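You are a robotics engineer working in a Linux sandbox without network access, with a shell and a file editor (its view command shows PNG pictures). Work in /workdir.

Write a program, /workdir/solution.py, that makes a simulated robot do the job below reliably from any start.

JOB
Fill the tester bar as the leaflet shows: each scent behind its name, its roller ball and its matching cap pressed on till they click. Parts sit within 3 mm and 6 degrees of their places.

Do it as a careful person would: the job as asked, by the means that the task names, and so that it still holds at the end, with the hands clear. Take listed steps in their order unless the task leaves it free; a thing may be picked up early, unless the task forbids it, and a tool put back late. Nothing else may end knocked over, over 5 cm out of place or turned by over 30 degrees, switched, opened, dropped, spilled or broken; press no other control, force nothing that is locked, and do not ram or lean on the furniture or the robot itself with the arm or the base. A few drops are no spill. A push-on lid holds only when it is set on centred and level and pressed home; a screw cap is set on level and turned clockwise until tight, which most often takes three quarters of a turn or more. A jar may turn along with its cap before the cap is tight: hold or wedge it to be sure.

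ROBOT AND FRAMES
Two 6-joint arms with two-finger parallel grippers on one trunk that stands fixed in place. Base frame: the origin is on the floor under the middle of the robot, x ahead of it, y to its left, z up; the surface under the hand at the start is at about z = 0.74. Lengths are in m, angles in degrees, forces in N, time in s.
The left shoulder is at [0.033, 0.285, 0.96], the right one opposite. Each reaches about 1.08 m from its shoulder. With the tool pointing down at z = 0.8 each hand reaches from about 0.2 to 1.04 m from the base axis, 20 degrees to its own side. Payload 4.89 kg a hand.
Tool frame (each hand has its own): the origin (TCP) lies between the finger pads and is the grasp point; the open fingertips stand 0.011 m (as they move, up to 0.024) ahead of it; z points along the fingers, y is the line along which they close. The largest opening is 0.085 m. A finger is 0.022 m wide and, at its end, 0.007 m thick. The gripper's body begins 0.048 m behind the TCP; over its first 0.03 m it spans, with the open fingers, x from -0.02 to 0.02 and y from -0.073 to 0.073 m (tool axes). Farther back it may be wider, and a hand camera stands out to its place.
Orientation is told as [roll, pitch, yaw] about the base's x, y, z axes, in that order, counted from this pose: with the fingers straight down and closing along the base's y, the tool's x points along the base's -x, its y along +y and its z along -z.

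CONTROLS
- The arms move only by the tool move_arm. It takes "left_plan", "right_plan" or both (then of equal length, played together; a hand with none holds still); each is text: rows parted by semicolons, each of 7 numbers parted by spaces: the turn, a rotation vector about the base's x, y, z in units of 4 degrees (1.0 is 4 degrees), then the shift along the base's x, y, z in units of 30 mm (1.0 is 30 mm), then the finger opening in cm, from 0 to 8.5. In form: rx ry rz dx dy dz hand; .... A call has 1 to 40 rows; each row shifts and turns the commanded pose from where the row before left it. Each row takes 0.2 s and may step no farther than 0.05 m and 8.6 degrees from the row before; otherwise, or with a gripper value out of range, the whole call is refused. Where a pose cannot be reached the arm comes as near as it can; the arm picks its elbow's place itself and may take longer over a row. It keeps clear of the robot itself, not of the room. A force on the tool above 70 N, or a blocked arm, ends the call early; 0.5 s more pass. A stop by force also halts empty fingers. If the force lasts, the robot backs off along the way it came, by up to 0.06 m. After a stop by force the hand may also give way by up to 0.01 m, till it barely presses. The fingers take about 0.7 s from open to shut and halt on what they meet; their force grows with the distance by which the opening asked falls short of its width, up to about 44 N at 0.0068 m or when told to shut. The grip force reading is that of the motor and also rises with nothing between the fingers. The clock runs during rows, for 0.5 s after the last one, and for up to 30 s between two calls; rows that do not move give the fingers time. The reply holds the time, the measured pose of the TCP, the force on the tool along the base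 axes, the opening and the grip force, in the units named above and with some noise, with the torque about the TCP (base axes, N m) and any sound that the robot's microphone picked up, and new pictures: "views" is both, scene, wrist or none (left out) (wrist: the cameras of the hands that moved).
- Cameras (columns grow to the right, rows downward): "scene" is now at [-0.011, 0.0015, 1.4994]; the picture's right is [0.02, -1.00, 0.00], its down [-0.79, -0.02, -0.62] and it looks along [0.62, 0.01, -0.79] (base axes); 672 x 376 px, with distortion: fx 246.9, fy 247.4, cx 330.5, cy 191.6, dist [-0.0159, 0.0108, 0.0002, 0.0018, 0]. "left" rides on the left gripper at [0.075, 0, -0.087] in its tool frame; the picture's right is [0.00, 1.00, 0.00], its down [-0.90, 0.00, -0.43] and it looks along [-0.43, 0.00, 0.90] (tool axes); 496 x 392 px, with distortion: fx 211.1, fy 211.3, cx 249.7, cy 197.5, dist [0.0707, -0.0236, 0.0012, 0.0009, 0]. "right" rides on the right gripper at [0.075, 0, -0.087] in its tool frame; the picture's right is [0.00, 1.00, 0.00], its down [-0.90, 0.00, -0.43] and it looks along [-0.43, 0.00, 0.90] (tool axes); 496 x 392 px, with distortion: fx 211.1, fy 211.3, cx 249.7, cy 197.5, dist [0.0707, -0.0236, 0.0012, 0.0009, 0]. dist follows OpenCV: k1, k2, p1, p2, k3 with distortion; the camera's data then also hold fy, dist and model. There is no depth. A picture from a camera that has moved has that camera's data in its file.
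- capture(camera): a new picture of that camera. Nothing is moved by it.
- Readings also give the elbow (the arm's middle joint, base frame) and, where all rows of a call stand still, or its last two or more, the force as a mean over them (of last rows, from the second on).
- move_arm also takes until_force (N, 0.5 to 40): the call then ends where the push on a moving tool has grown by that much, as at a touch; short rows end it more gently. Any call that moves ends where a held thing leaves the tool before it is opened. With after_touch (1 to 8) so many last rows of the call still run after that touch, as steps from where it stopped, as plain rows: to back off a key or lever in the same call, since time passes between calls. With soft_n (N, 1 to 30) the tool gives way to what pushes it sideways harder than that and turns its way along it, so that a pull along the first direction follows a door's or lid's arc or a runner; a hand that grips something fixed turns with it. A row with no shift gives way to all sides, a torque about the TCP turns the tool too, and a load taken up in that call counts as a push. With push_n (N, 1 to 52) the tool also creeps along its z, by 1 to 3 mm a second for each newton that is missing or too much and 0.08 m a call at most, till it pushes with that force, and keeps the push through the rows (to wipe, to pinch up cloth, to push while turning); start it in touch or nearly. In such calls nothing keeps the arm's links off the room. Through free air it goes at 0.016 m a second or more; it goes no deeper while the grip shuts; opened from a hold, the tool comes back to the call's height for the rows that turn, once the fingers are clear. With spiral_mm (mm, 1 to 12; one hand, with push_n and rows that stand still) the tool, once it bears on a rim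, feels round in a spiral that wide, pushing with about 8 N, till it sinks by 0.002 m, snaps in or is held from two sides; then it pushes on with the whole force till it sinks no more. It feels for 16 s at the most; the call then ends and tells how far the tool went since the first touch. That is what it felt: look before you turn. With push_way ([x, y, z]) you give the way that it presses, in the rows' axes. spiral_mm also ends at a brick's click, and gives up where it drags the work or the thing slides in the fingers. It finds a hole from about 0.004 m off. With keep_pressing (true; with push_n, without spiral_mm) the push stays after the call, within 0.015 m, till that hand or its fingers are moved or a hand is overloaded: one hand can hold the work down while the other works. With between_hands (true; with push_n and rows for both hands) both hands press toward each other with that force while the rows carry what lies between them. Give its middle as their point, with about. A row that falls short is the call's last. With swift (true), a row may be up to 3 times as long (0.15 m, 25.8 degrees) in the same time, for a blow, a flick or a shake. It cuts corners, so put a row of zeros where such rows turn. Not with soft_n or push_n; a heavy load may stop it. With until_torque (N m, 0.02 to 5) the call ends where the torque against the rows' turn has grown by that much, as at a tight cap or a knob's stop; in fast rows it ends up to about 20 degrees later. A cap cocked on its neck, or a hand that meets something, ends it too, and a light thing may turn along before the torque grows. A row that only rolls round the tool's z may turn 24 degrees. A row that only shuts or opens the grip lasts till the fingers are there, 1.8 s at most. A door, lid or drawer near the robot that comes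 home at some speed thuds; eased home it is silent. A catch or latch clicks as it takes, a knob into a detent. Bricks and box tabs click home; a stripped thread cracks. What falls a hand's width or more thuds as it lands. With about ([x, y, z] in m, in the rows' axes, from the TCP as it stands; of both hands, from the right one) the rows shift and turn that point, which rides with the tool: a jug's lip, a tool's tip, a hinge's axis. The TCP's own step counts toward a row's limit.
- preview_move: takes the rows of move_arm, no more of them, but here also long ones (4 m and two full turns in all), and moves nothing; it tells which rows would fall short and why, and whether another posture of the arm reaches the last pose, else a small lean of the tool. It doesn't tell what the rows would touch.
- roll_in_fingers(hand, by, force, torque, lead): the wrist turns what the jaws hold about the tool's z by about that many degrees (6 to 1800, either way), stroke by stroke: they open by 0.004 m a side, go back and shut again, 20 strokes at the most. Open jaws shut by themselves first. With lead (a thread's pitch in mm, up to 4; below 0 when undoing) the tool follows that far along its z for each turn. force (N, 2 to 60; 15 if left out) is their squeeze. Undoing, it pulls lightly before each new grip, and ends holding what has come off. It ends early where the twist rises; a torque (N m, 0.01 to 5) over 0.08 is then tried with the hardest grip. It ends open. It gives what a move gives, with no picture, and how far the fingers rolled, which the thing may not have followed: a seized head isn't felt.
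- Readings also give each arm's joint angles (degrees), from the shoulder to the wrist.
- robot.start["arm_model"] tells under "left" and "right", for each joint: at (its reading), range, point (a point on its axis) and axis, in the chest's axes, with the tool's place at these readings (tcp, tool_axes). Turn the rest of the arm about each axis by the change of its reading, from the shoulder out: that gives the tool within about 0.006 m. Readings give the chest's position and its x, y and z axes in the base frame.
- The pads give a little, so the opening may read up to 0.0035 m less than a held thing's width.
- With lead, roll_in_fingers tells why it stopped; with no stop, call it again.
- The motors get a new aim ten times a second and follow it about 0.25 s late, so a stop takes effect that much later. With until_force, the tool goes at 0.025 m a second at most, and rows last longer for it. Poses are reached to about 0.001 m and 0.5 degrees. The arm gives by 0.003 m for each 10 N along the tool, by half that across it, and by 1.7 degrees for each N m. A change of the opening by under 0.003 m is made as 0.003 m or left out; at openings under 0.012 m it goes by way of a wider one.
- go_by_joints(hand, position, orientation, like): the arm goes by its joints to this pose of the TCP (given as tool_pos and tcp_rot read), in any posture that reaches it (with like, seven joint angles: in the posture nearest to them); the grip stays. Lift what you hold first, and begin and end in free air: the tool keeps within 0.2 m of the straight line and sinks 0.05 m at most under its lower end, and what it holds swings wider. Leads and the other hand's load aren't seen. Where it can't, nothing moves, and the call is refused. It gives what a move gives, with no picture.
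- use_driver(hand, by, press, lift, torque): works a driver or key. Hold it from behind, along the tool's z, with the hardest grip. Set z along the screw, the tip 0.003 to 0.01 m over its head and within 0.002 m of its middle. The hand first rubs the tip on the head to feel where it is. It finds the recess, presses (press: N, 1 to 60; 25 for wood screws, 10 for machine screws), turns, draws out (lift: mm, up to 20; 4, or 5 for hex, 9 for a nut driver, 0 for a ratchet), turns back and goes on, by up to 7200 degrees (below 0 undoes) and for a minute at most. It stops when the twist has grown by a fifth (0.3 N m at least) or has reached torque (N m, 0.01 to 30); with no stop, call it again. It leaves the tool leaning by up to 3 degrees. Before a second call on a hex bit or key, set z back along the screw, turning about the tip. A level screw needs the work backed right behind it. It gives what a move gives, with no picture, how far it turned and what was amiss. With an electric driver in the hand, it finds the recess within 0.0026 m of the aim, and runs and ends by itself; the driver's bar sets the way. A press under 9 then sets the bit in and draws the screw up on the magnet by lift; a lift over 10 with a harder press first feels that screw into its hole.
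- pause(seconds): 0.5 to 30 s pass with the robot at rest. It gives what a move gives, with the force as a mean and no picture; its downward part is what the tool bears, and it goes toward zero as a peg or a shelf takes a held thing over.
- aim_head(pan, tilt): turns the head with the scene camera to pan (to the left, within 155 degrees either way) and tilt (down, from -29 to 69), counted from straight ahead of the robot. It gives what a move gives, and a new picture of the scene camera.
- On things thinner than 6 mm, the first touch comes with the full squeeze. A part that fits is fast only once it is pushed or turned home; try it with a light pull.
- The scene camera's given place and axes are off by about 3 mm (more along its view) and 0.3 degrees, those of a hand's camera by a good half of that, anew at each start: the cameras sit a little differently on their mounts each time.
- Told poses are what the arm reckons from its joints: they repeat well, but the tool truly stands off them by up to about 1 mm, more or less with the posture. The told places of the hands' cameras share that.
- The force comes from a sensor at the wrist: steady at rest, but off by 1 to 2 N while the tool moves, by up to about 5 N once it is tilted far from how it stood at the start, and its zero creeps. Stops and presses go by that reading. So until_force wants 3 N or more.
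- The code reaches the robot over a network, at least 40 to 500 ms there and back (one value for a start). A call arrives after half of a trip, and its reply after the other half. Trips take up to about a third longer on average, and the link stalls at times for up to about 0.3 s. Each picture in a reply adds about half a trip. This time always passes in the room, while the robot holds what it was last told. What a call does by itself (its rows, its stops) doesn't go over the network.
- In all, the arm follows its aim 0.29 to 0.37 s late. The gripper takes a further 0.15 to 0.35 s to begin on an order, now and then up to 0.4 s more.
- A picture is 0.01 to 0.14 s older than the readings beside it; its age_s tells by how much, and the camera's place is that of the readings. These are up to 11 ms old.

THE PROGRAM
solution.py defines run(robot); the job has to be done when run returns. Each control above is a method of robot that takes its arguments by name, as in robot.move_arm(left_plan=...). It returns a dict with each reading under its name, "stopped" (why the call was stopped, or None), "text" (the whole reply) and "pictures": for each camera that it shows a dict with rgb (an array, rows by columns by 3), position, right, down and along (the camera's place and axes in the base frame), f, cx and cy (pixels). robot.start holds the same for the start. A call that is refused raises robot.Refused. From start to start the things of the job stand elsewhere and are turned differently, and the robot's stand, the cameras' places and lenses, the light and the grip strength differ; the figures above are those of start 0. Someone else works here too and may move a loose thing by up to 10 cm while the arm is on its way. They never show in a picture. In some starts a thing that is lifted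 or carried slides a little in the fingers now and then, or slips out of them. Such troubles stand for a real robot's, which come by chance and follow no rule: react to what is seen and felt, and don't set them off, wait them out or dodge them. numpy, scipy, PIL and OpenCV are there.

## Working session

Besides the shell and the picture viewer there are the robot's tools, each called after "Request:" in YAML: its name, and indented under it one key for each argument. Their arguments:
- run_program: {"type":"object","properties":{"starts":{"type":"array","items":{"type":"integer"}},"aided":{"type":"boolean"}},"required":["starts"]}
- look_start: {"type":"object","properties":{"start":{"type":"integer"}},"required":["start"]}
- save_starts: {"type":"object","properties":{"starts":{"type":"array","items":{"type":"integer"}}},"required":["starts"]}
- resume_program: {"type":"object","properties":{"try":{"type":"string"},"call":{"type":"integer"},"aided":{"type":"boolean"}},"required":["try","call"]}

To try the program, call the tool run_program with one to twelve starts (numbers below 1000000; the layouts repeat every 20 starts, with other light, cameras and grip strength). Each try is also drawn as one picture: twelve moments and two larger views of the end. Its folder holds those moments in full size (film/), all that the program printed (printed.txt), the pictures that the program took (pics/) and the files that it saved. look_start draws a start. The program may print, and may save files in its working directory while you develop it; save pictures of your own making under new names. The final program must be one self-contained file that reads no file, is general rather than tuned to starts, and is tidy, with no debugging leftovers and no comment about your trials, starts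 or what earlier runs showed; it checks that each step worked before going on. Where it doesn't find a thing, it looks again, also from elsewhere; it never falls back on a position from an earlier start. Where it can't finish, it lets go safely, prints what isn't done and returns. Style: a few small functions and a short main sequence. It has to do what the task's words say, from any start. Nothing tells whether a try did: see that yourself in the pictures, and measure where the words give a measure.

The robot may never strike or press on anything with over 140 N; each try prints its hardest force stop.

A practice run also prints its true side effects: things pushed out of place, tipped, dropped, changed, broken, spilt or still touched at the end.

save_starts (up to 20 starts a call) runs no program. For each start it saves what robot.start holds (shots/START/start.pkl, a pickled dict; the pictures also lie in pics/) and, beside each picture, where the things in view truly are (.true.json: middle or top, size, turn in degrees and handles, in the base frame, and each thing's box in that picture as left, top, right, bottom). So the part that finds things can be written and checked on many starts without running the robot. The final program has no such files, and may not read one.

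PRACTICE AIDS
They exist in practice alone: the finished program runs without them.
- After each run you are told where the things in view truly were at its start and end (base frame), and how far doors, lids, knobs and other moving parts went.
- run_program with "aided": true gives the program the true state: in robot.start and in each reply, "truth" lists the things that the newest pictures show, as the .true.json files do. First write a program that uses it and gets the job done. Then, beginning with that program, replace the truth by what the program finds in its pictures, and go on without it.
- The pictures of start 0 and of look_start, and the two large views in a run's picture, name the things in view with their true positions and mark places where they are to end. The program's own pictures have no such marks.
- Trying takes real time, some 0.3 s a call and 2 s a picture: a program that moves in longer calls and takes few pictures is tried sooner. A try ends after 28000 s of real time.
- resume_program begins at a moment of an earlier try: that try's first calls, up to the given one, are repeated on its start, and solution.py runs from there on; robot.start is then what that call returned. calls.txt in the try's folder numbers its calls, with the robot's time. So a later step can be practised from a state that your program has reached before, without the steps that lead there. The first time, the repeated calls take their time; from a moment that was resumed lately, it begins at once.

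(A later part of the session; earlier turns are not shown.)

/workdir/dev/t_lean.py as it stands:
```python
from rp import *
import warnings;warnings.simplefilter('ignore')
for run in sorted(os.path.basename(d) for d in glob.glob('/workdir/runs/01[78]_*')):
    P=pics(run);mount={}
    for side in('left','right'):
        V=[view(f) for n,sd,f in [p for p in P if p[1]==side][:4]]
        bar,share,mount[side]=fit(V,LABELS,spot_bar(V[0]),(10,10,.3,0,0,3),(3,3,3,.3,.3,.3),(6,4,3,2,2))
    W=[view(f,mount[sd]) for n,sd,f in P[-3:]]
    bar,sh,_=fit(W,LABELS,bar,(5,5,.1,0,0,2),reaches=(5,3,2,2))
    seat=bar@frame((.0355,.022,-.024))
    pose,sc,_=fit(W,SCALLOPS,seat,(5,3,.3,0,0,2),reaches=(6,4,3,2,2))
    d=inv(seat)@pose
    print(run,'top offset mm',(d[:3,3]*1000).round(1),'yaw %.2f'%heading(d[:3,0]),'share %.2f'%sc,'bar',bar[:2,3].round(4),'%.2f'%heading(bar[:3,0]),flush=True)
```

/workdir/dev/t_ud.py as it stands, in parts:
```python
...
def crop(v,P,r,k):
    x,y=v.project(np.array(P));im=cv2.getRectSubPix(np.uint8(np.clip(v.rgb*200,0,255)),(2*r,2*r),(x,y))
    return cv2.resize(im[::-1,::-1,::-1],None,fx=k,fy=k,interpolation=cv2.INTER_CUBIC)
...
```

View /tmp/a.png

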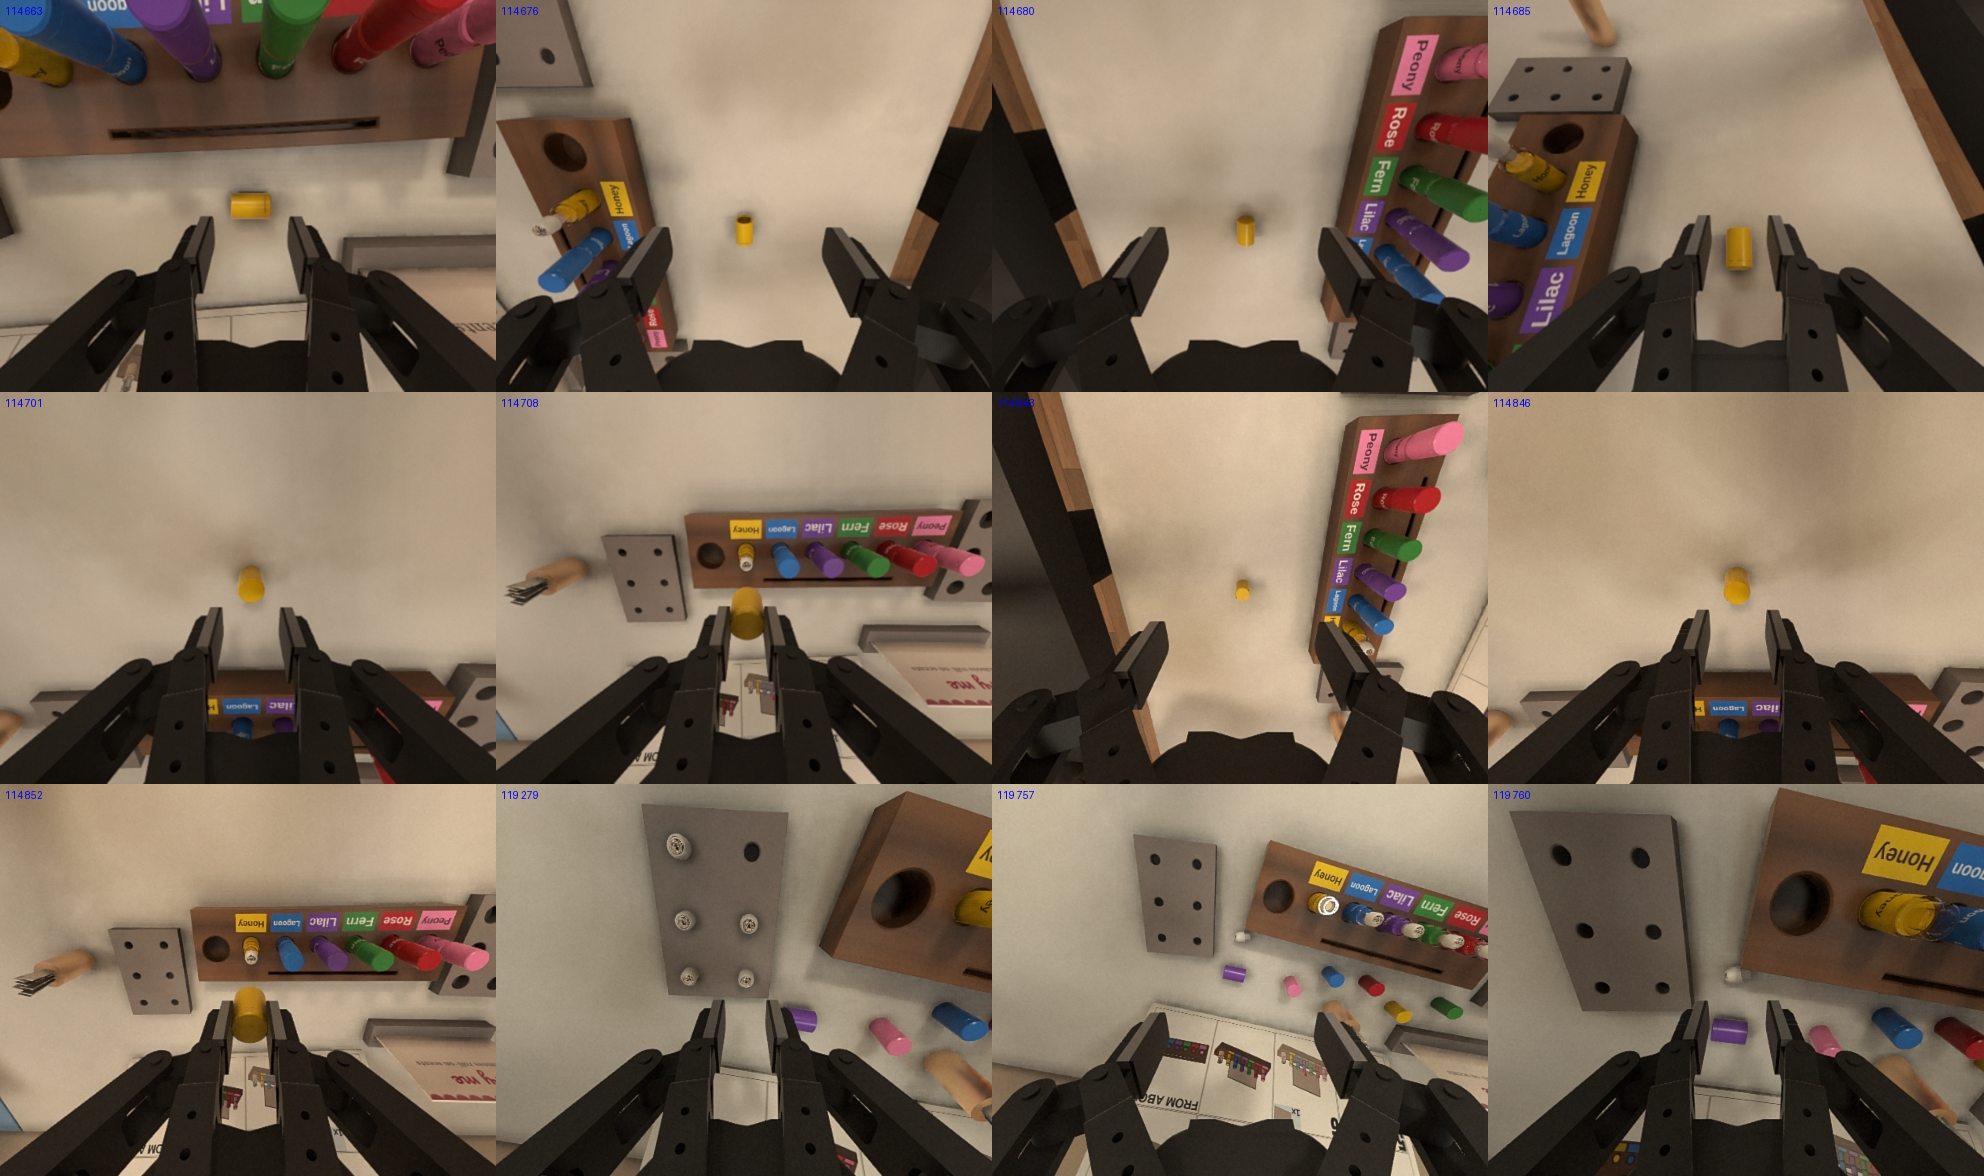

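Request:
run_program:
  starts: [122,124,126,128,129,140,145,150]

```text
start 122: the program ran to its end; ended at 1079 s after 594 calls; force stops 0; side effects: none; picture: runs/021_start122/film.png
truly, at the start (base frame, m): tester bar middle [0.582, -0.17, 0.757], turned -91.0 degrees; peony tester bottle middle [0.709, -0.048, 0.773], turned 0.0 degrees; rose tester bottle middle [0.469, -0.133, 0.773], turned 133.0 degrees; fern tester bottle middle [0.713, 0.088, 0.773], turned 180.0 degrees; lilac tester bottle middle [0.39, -0.025, 0.773], turned -13.0 degrees; lagoon tester bottle middle [0.505, 0.057, 0.773], turned 178.0 degrees; honey tester bottle middle [0.494, 0.148, 0.773], turned 166.0 degrees; blotter cup middle [0.753, -0.218, 0.784], turned -82.0 degrees; header card middle [0.768, 0.034, 0.809], turned -86.0 degrees; roller ball middle [0.626, -0.428, 0.757], turned -105.0 degrees; tester cap middle [0.671, -0.242, 0.756], turned -93.0 degrees; roller ball middle [0.614, -0.474, 0.757], turned -105.0 degrees; tester cap middle [0.708, -0.146, 0.756], turned -122.0 degrees; roller ball middle [0.582, -0.416, 0.757], turned -105.0 degrees; tester cap middle [0.708, -0.004, 0.751], turned -140.0 degrees; roller ball middle [0.57, -0.462, 0.757], turned -105.0 degrees
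truly, at the end (base frame, m): tester bar middle [0.582, -0.17, 0.757], turned -91.0 degrees; peony tester bottle middle [0.581, -0.037, 0.783], turned -16.0 degrees; rose tester bottle middle [0.581, -0.081, 0.783], turned -153.0 degrees; fern tester bottle middle [0.58, -0.125, 0.783], turned -106.0 degrees; lilac tester bottle middle [0.578, -0.169, 0.783], turned 61.0 degrees; lagoon tester bottle middle [0.578, -0.213, 0.783], turned -109.0 degrees; honey tester bottle middle [0.577, -0.258, 0.783], turned -117.0 degrees; blotter cup middle [0.582, -0.303, 0.795], turned -158.0 degrees; header card middle [0.619, -0.148, 0.815], turned -91.0 degrees; roller ball middle [0.577, -0.258, 0.82], turned -30.0 degrees; tester cap middle [0.581, -0.037, 0.822], turned -19.0 degrees; roller ball middle [0.578, -0.213, 0.82], turned -76.0 degrees; tester cap middle [0.581, -0.081, 0.822], turned -138.0 degrees; roller ball middle [0.581, -0.081, 0.82], turned -16.0 degrees; tester cap middle [0.58, -0.125, 0.822], turned -12.0 degrees; roller ball middle [0.578, -0.169, 0.82], turned -31.0 degrees
The tester bar is filled.

start 124: the program ran to its end; ended at 1095 s after 626 calls; force stops 0; side effects: none; picture: runs/021_start124/film.png
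truly, at the start (base frame, m): tester bar middle [0.592, -0.017, 0.757], turned -88.0 degrees; peony tester bottle middle [0.459, 0.049, 0.773], turned -53.0 degrees; rose tester bottle middle [0.451, 0.161, 0.773], turned 121.0 degrees; fern tester bottle middle [0.451, 0.211, 0.773], turned 43.0 degrees; lilac tester bottle middle [0.497, -0.071, 0.773], turned -156.0 degrees; lagoon tester bottle middle [0.759, 0.03, 0.773], turned -1.0 degrees; honey tester bottle middle [0.413, 0.106, 0.773], turned 40.0 degrees; blotter cup middle [0.773, -0.092, 0.784], turned 133.0 degrees; header card middle [0.795, 0.168, 0.809], turned -108.0 degrees; roller ball middle [0.74, -0.237, 0.757], turned -69.0 degrees; tester cap middle [0.689, -0.115, 0.756], turned -112.0 degrees; roller ball middle [0.757, -0.282, 0.757], turned -69.0 degrees; tester cap middle [0.698, -0.001, 0.756], turned -92.0 degrees; roller ball middle [0.697, -0.253, 0.757], turned -69.0 degrees; tester cap middle [0.685, 0.125, 0.751], turned 178.0 degrees; roller ball middle [0.714, -0.298, 0.757], turned -69.0 degrees
truly, at the end (base frame, m): tester bar middle [0.592, -0.016, 0.757], turned -88.0 degrees; peony tester bottle middle [0.583, 0.115, 0.783], turned -53.0 degrees; rose tester bottle middle [0.585, 0.072, 0.783], turned -11.0 degrees; fern tester bottle middle [0.587, 0.028, 0.783], turned -31.0 degrees; lilac tester bottle middle [0.589, -0.016, 0.783], turned 132.0 degrees; lagoon tester bottle middle [0.591, -0.061, 0.783], turned -29.0 degrees; honey tester bottle middle [0.592, -0.104, 0.783], turned -35.0 degrees; blotter cup middle [0.6, -0.15, 0.795], turned 59.0 degrees; header card middle [0.627, 0.006, 0.815], turned -87.0 degrees; tester cap middle [0.583, 0.115,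 0.822], turned 176.0 degrees; tester cap middle [0.585, 0.072, 0.822], turned -119.0 degrees; tester cap middle [0.587, 0.028, 0.822], turned 4.0 degrees; tester cap middle [0.589, -0.016, 0.822], turned 30.0 degrees; tester cap middle [0.591, -0.061, 0.822], turned -142.0 degrees; tester cap middle [0.592, -0.104, 0.822], turned -172.0 degrees; rose box middle [0.615, 0.625, 0.777], turned -90.0 degrees
The tester bar is filled.

start 126: the program ran to its end; ended at 1125 s after 605 calls; force stops 0; side effects: none; picture: runs/021_start126/film.png
truly, at the start (base frame, m): tester bar middle [0.603, -0.032, 0.757], turned -89.0 degrees; peony tester bottle middle [0.502, 0.173, 0.773], turned 122.0 degrees; rose tester bottle middle [0.45, -0.015, 0.773], turned -114.0 degrees; fern tester bottle middle [0.725, 0.267, 0.773], turned 60.0 degrees; lilac tester bottle middle [0.914, 0.118, 0.773], turned -109.0 degrees; lagoon tester bottle middle [0.654, 0.217, 0.777], turned -96.0 degrees; honey tester bottle middle [0.584, 0.167, 0.773], turned -139.0 degrees; blotter cup middle [0.411, -0.114, 0.784], turned 81.0 degrees; header card middle [0.781, 0.195, 0.809], turned -91.0 degrees; roller ball middle [0.639, -0.295, 0.757], turned -100.0 degrees; tester cap middle [0.74, -0.119, 0.756], turned -105.0 degrees; roller ball middle [0.63, -0.342, 0.757], turned -100.0 degrees; tester cap middle [0.708, 0.018, 0.751], turned -114.0 degrees; roller ball middle [0.594, -0.286, 0.757], turned -100.0 degrees; tester cap middle [0.709, 0.143, 0.751], turned -58.0 degrees; roller ball middle [0.585, -0.334, 0.757], turned -100.0 degrees
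truly, at the end (base frame, m): tester bar middle [0.603, -0.032, 0.757], turned -89.0 degrees; peony tester bottle middle [0.599, 0.1, 0.783], turned 123.0 degrees; rose tester bottle middle [0.599, 0.056, 0.783], turned 172.0 degrees; fern tester bottle middle [0.599, 0.012, 0.783], turned -15.0 degrees; lilac tester bottle middle [0.599, -0.032, 0.783], turned 41.0 degrees; lagoon tester bottle middle [0.6, -0.076, 0.783], turned -170.0 degrees; honey tester bottle middle [0.601, -0.12, 0.783], turned -169.0 degrees; blotter cup middle [0.607, -0.165, 0.795], turned 5.0 degrees; header card middle [0.639, -0.009, 0.815], turned -89.0 degrees; tester cap middle [0.599, 0.1, 0.822], turned 136.0 degrees; tester cap middle [0.599, 0.056, 0.822], turned -180.0 degrees; tester cap middle [0.599, 0.012, 0.822], turned 140.0 degrees; tester cap middle [0.599, -0.032, 0.822], turned 166.0 degrees; tester cap middle [0.6, -0.076, 0.822], turned -147.0 degrees; tester cap middle [0.601, -0.12, 0.822], turned -176.0 degrees; rose box middle [0.615, 0.625, 0.777], turned -90.0 degrees
The tester bar is filled.

start 128: the program ran to its end; ended at 1052 s after 629 calls; force stops 0; side effects: none; picture: runs/021_start128/film.png
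truly, at the start (base frame, m): tester bar middle [0.605, 0.002, 0.757], turned -90.0 degrees; peony tester bottle middle [0.772, 0.008, 0.773], turned -162.0 degrees; rose tester bottle middle [0.71, 0.198, 0.773], turned 17.0 degrees; fern tester bottle middle [0.851, 0.239, 0.773], turned 63.0 degrees; lilac tester bottle middle [0.927, 0.155, 0.773], turned -141.0 degrees; lagoon tester bottle middle [0.373, 0.147, 0.773], turned 106.0 degrees; honey tester bottle middle [0.479, -0.013, 0.773], turned 26.0 degrees; blotter cup middle [0.747, -0.147, 0.784], turned 107.0 degrees; header card middle [0.763, 0.186, 0.809], turned -90.0 degrees; roller ball middle [0.601, -0.233, 0.757], turned -68.0 degrees; tester cap middle [0.758, -0.055, 0.756], turned -115.0 degrees; roller ball middle [0.619, -0.278, 0.757], turned -68.0 degrees; tester cap middle [0.699, 0.023, 0.756], turned -106.0 degrees; roller ball middle [0.559, -0.251, 0.757], turned -68.0 degrees; tester cap middle [0.706, 0.136, 0.751], turned -133.0 degrees; roller ball middle [0.576, -0.295, 0.757], turned -68.0 degrees
truly, at the end (base frame, m): tester bar middle [0.605, 0.002, 0.757], turned -90.0 degrees; peony tester bottle middle [0.601, 0.134, 0.783], turned -162.0 degrees; rose tester bottle middle [0.601, 0.09, 0.783], turned -58.0 degrees; fern tester bottle middle [0.601, 0.046, 0.783], turned 48.0 degrees; lilac tester bottle middle [0.601, 0.002, 0.783], turned 10.0 degrees; lagoon tester bottle middle [0.602, -0.042, 0.783], turned -179.0 degrees; honey tester bottle middle [0.602, -0.087, 0.783], turned -48.0 degrees; blotter cup middle [0.607, -0.132, 0.795], turned 32.0 degrees; header card middle [0.642, 0.024, 0.815], turned -90.0 degrees; tester cap middle [0.601, 0.134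, 0.822], turned 4.0 degrees; tester cap middle [0.601, 0.09, 0.822], turned -136.0 degrees; tester cap middle [0.601, 0.046, 0.822], turned -178.0 degrees; tester cap middle [0.601, 0.002, 0.822], turned -159.0 degrees; tester cap middle [0.602, -0.042, 0.822], turned -39.0 degrees; tester cap middle [0.602, -0.087, 0.822], turned -77.0 degrees; rose box middle [0.615, 0.625, 0.777], turned -90.0 degrees
The tester bar is filled.

start 129: the program ran to its end; ended at 965 s after 608 calls; force stops 0; side effects: none; picture: runs/021_start129/film.png
truly, at the start (base frame, m): tester bar middle [0.609, -0.035, 0.757], turned -89.0 degrees; peony tester bottle middle [0.449, -0.006, 0.773], turned -138.0 degrees; rose tester bottle middle [0.346, 0.18, 0.773], turned -9.0 degrees; fern tester bottle middle [0.77, -0.056, 0.773], turned 119.0 degrees; lilac tester bottle middle [0.408, 0.167, 0.773], turned 89.0 degrees; lagoon tester bottle middle [0.778, 0.0, 0.773], turned -65.0 degrees; honey tester bottle middle [0.468, 0.101, 0.773], turned -54.0 degrees; blotter cup middle [0.487, -0.351, 0.784], turned 53.0 degrees; header card middle [0.783, 0.208, 0.809], turned -87.0 degrees; roller ball middle [0.688, -0.279, 0.757], turned -102.0 degrees; tester cap middle [0.723, -0.096, 0.756], turned -88.0 degrees; roller ball middle [0.678, -0.326, 0.757], turned -102.0 degrees; tester cap middle [0.715, 0.025, 0.756], turned -85.0 degrees; roller ball middle [0.643, -0.269, 0.757], turned -102.0 degrees; tester cap middle [0.719, 0.271, 0.751], turned 76.0 degrees; roller ball middle [0.633, -0.316, 0.757], turned -102.0 degrees
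truly, at the end (base frame, m): tester bar middle [0.61, -0.035, 0.757], turned -89.0 degrees; peony tester bottle middle [0.603, 0.097, 0.783], turned -137.0 degrees; rose tester bottle middle [0.604, 0.053, 0.783], turned -84.0 degrees; fern tester bottle middle [0.605, 0.009, 0.783], turned 0.0 degrees; lilac tester bottle middle [0.606, -0.035, 0.783], turned 13.0 degrees; lagoon tester bottle middle [0.607, -0.079, 0.783], turned -140.0 degrees; honey tester bottle middle [0.607, -0.123, 0.783], turned -129.0 degrees; blotter cup middle [0.613, -0.169, 0.795], turned -20.0 degrees; header card middle [0.645, -0.012, 0.815], turned -89.0 degrees; tester cap middle [0.603, 0.097, 0.822], turned 122.0 degrees; tester cap middle [0.604, 0.053, 0.822], turned -159.0 degrees; tester cap middle [0.605, 0.009, 0.822], turned 12.0 degrees; tester cap middle [0.606, -0.035, 0.822], turned -154.0 degrees; tester cap middle [0.607, -0.079, 0.822], turned -172.0 degrees; tester cap middle [0.607, -0.123, 0.822], turned -169.0 degrees; rose box middle [0.615, 0.625, 0.777], turned -90.0 degrees
The tester bar is filled.

start 140: the program ran to its end; ended at 1255 s after 765 calls; force stops 0; side effects: none; picture: runs/021_start140/film.png
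truly, at the start (base frame, m): tester bar middle [0.55, -0.015, 0.757], turned -90.0 degrees; peony tester bottle middle [0.428, -0.066, 0.773], turned 170.0 degrees; rose tester bottle middle [0.695, 0.025, 0.773], turned -100.0 degrees; fern tester bottle middle [0.626, 0.289, 0.773], turned 59.0 degrees; lilac tester bottle middle [0.343, 0.166, 0.773], turned 29.0 degrees; lagoon tester bottle middle [0.804, 0.212, 0.773], turned 34.0 degrees; honey tester bottle middle [0.424, -0.017, 0.773], turned -121.0 degrees; blotter cup middle [0.725, -0.273, 0.784], turned -141.0 degrees; header card middle [0.717, 0.172, 0.809], turned -86.0 degrees; roller ball middle [0.629, -0.251, 0.757], turned -67.0 degrees; tester cap middle [0.712, -0.037, 0.751], turned -18.0 degrees; roller ball middle [0.648, -0.295, 0.757], turned -67.0 degrees; tester cap middle [0.651, 0.025, 0.756], turned -87.0 degrees; roller ball middle [0.587, -0.268, 0.757], turned -67.0 degrees; tester cap middle [0.646, 0.14, 0.751], turned -129.0 degrees; roller ball middle [0.606, -0.313, 0.757], turned -67.0 degrees
truly, at the end (base frame, m): tester bar middle [0.55, -0.015, 0.757], turned -90.0 degrees; peony tester bottle middle [0.546, 0.117, 0.783], turned -130.0 degrees; rose tester bottle middle [0.546, 0.073, 0.783], turned -40.0 degrees; fern tester bottle middle [0.546, 0.029, 0.783], turned -136.0 degrees; lilac tester bottle middle [0.546, -0.015, 0.783], turned -45.0 degrees; lagoon tester bottle middle [0.546, -0.059, 0.783], turned 169.0 degrees; honey tester bottle middle [0.546, -0.103, 0.783], turned 163.0 degrees; blotter cup middle [0.552, -0.148, 0.795], turned 144.0 degrees; header card middle [0.588, 0.007, 0.815], turned -90.0 degrees; tester cap middle [0.546, 0.117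, 0.822], turned 26.0 degrees; tester cap middle [0.546, 0.073, 0.822], turned 1.0 degrees; tester cap middle [0.546, 0.029, 0.822], turned -164.0 degrees; tester cap middle [0.546, -0.015, 0.822], turned 28.0 degrees; tester cap middle [0.546, -0.059, 0.822], turned -146.0 degrees; tester cap middle [0.546, -0.103, 0.822], turned -38.0 degrees; clear cover middle [0.585, 0.397, 0.777], turned 0.0 degrees
lagoon cap: it is not where it was
The tester bar is filled.

start 145: the program ran to its end; ended at 1163 s after 693 calls; force stops 0; side effects: none; picture: runs/021_start145/film.png
truly, at the start (base frame, m): tester bar middle [0.6, 0.035, 0.757], turned -90.0 degrees; peony tester bottle middle [0.497, 0.139, 0.773], turned 63.0 degrees; rose tester bottle middle [0.744, 0.05, 0.773], turned 82.0 degrees; fern tester bottle middle [0.601, 0.339, 0.773], turned 172.0 degrees; lilac tester bottle middle [0.467, 0.046, 0.773], turned 159.0 degrees; lagoon tester bottle middle [0.399, 0.226, 0.773], turned -179.0 degrees; honey tester bottle middle [0.508, 0.048, 0.773], turned 74.0 degrees; blotter cup middle [0.596, -0.338, 0.784], turned 178.0 degrees; header card middle [0.764, 0.22, 0.809], turned -92.0 degrees; roller ball middle [0.741, -0.188, 0.757], turned -93.0 degrees; tester cap middle [0.757, 0.003, 0.756], turned -71.0 degrees; roller ball middle [0.739, -0.236, 0.757], turned -93.0 degrees; tester cap middle [0.69, 0.059, 0.751], turned -124.0 degrees; roller ball middle [0.695, -0.186, 0.757], turned -93.0 degrees; tester cap middle [0.696, 0.168, 0.756], turned -69.0 degrees; roller ball middle [0.693, -0.234, 0.757], turned -93.0 degrees
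truly, at the end (base frame, m): tester bar middle [0.6, 0.035, 0.757], turned -90.0 degrees; peony tester bottle middle [0.597, 0.167, 0.783], turned 63.0 degrees; rose tester bottle middle [0.597, 0.123, 0.783], turned -21.0 degrees; fern tester bottle middle [0.596, 0.079, 0.783], turned -172.0 degrees; lilac tester bottle middle [0.596, 0.035, 0.783], turned -125.0 degrees; lagoon tester bottle middle [0.597, -0.009, 0.783], turned 106.0 degrees; honey tester bottle middle [0.596, -0.053, 0.783], turned 152.0 degrees; blotter cup middle [0.602, -0.098, 0.794], turned 103.0 degrees; header card middle [0.636, 0.056, 0.815], turned -90.0 degrees; tester cap middle [0.597, 0.167, 0.822], turned -146.0 degrees; tester cap middle [0.597, 0.123, 0.822], turned 26.0 degrees; tester cap middle [0.596, 0.079, 0.822], turned -143.0 degrees; tester cap middle [0.596, 0.035, 0.822], turned 154.0 degrees; tester cap middle [0.597, -0.009, 0.822], turned 27.0 degrees; tester cap middle [0.596, -0.053, 0.822], turned 149.0 degrees; clear cover middle [0.635, 0.447, 0.777], turned 0.0 degrees
The tester bar is filled.

start 150: the program ran to its end; ended at 1217 s after 630 calls; force stops 0; side effects: none; picture: runs/021_start150/film.png
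truly, at the start (base frame, m): tester bar middle [0.6, -0.015, 0.757], turned -90.0 degrees; peony tester bottle middle [0.756, -0.156, 0.773], turned 12.0 degrees; rose tester bottle middle [0.427, 0.071, 0.773], turned -151.0 degrees; fern tester bottle middle [0.416, 0.018, 0.773], turned -137.0 degrees; lilac tester bottle middle [0.711, 0.233, 0.773], turned 17.0 degrees; lagoon tester bottle middle [0.836, 0.146, 0.773], turned 125.0 degrees; honey tester bottle middle [0.716, 0.165, 0.773], turned 55.0 degrees; blotter cup middle [0.353, -0.198, 0.784], turned -152.0 degrees; header card middle [0.762, 0.185, 0.809], turned -90.0 degrees; roller ball middle [0.705, -0.264, 0.757], turned -74.0 degrees; tester cap middle [0.714, -0.124, 0.756], turned -101.0 degrees; roller ball middle [0.719, -0.31, 0.757], turned -74.0 degrees; tester cap middle [0.732, 0.016, 0.756], turned -84.0 degrees; roller ball middle [0.661, -0.277, 0.757], turned -74.0 degrees; tester cap middle [0.705, 0.112, 0.756], turned -81.0 degrees; roller ball middle [0.675, -0.323, 0.757], turned -74.0 degrees
truly, at the end (base frame, m): tester bar middle [0.6, -0.015, 0.757], turned -90.0 degrees; peony tester bottle middle [0.596, 0.117, 0.783], turned 13.0 degrees; rose tester bottle middle [0.596, 0.073, 0.783], turned 89.0 degrees; fern tester bottle middle [0.596, 0.029, 0.783], turned 149.0 degrees; lilac tester bottle middle [0.596, -0.015, 0.783], turned -57.0 degrees; lagoon tester bottle middle [0.596, -0.059, 0.783], turned 50.0 degrees; honey tester bottle middle [0.596, -0.103, 0.783], turned -20.0 degrees; blotter cup middle [0.602, -0.149, 0.795], turned 134.0 degrees; header card middle [0.636, 0.007, 0.815], turned -90.0 degrees; tester cap middle [0.596, 0.117, 0.822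], turned -176.0 degrees; tester cap middle [0.596, 0.073, 0.822], turned -144.0 degrees; tester cap middle [0.596, 0.029, 0.822], turned -66.0 degrees; tester cap middle [0.596, -0.015, 0.822], turned -13.0 degrees; tester cap middle [0.596, -0.059, 0.822], turned -177.0 degrees; tester cap middle [0.596, -0.103, 0.822], turned 26.0 degrees; rose box middle [0.615, 0.625, 0.777], turned -90.0 degrees
The tester bar is filled.
```

```bash
cd /workdir; for d in runs/020_start112 runs/021_start150; do cmp solution.py $d/solution.py && echo same; done; grep -n "^import\|^from" solution.py; cat runs/02[01]_*/printed.txt | sort | uniq -c; python3 - <<'E'
from PIL import Image, ImageDraw
import glob,os
W=Image.new('RGB',(4*496,2*300))
for k,s in enumerate((122,124,126,128,129,140,145,150)):
    fs=sorted(glob.glob(f'runs/021_start{s}/pics/*.png'),key=lambda f:int(os.path.basename(f).split('_')[0]))
    i=Image.open(fs[-2]).convert('RGB').rotate(180).crop((90,90,406,281)).resize((496,300),Image.LANCZOS); ImageDraw.Draw(i).text((5,285),f'{s}',fill=(0,0,255))
    W.paste(i,((k%4)*496,(k//4)*300))
W.save('/tmp/a.png')
E
cd dev; sed -i 's/01\[78\]_/02[01]_/' t_lean.py; python3 t_lean.py | cut -c1-62
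```

```text
same
same
2:import itertools
3:from contextlib import suppress
4:from dataclasses import dataclass
6:import cv2
7:import numpy as np
8:from numpy.linalg import inv, norm
9:from scipy.spatial import cKDTree
10:from scipy.spatial.transform import Rotation
     16 The tester bar is filled.
      1 honey cap: it did not go in
      2 honey roller ball: it is not to be seen
      1 honey roller ball: no hand can get at it
      1 honey roller ball: stopped in row 5 (left hand): the held thing left the tool; the commanded pose is now the measured one
      1 lagoon cap: it is not where it was
      1 peony cap: it is not where it was
      1 rose roller ball: stopped in row 4 (right hand): the held thing left the tool; the commanded pose is now the measured one
020_start112 top offset mm [-3.4  0.6  0.2] yaw -0.03 share 0.
020_start113 top offset mm [3.8 0.1 0.2] yaw -0.16 share 0.73 
020_start114 top offset mm [ 0.6 -0.   0.2] yaw -0.23 share 0.
020_start115 top offset mm [-0.1 -0.   0.1] yaw 0.03 share 0.7
020_start116 top offset mm [-4.5 -0.6  0.2] yaw 0.02 share 0.7
020_start117 top offset mm [ 4.6 -0.5  0.1] yaw -0.00 share 0.
020_start118 top offset mm [-0.2  0.2  0.2] yaw -0.07 share 0.
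020_start119 top offset mm [-3.4 -0.5  0.3] yaw -0.04 share 0.
021_start122 top offset mm [-0.   0.6  0.2] yaw -0.12 share 0.
021_start124 top offset mm [ 0.1 -0.4  0.2] yaw 0.05 share 0.6
021_start126 top offset mm [0.2 0.3 0.2] yaw -0.06 share 0.60 
021_start128 top offset mm [ 0.5 -0.1  0.3] yaw -0.07 share 0.
021_start129 top offset mm [-0.1  0.3  0. ] yaw -0.03 share 0.
021_start140 top offset mm [ 3.1 -0.1  0.3] yaw 0.09 share 0.6
021_start145 top offset mm [ 0.3 -0.5  0.1] yaw 0.06 share 0.5
021_start150 top offset mm [ 0.4 -0.4  0.2] yaw -0.04 share 0.
```

View /tmp/a.png

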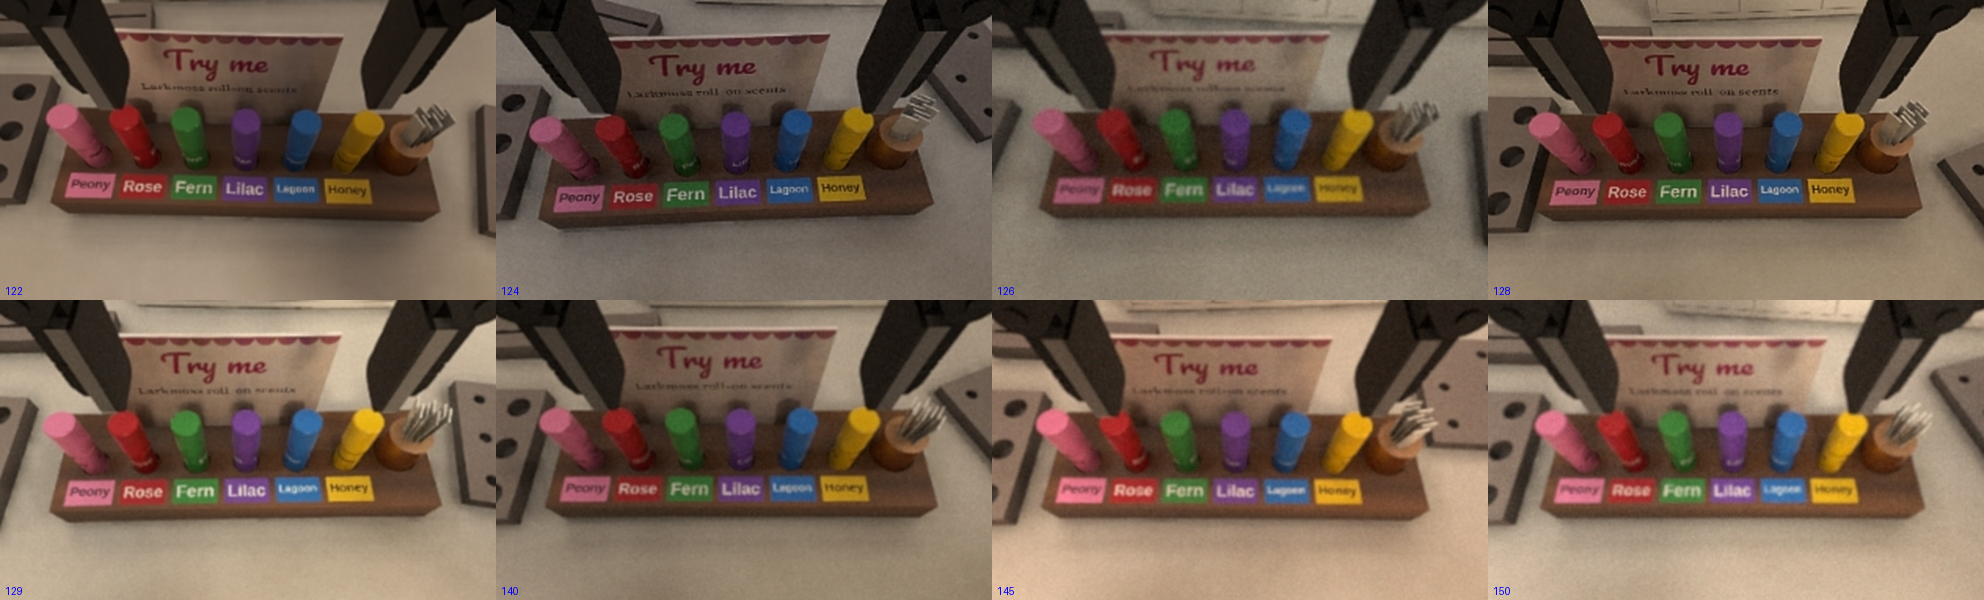

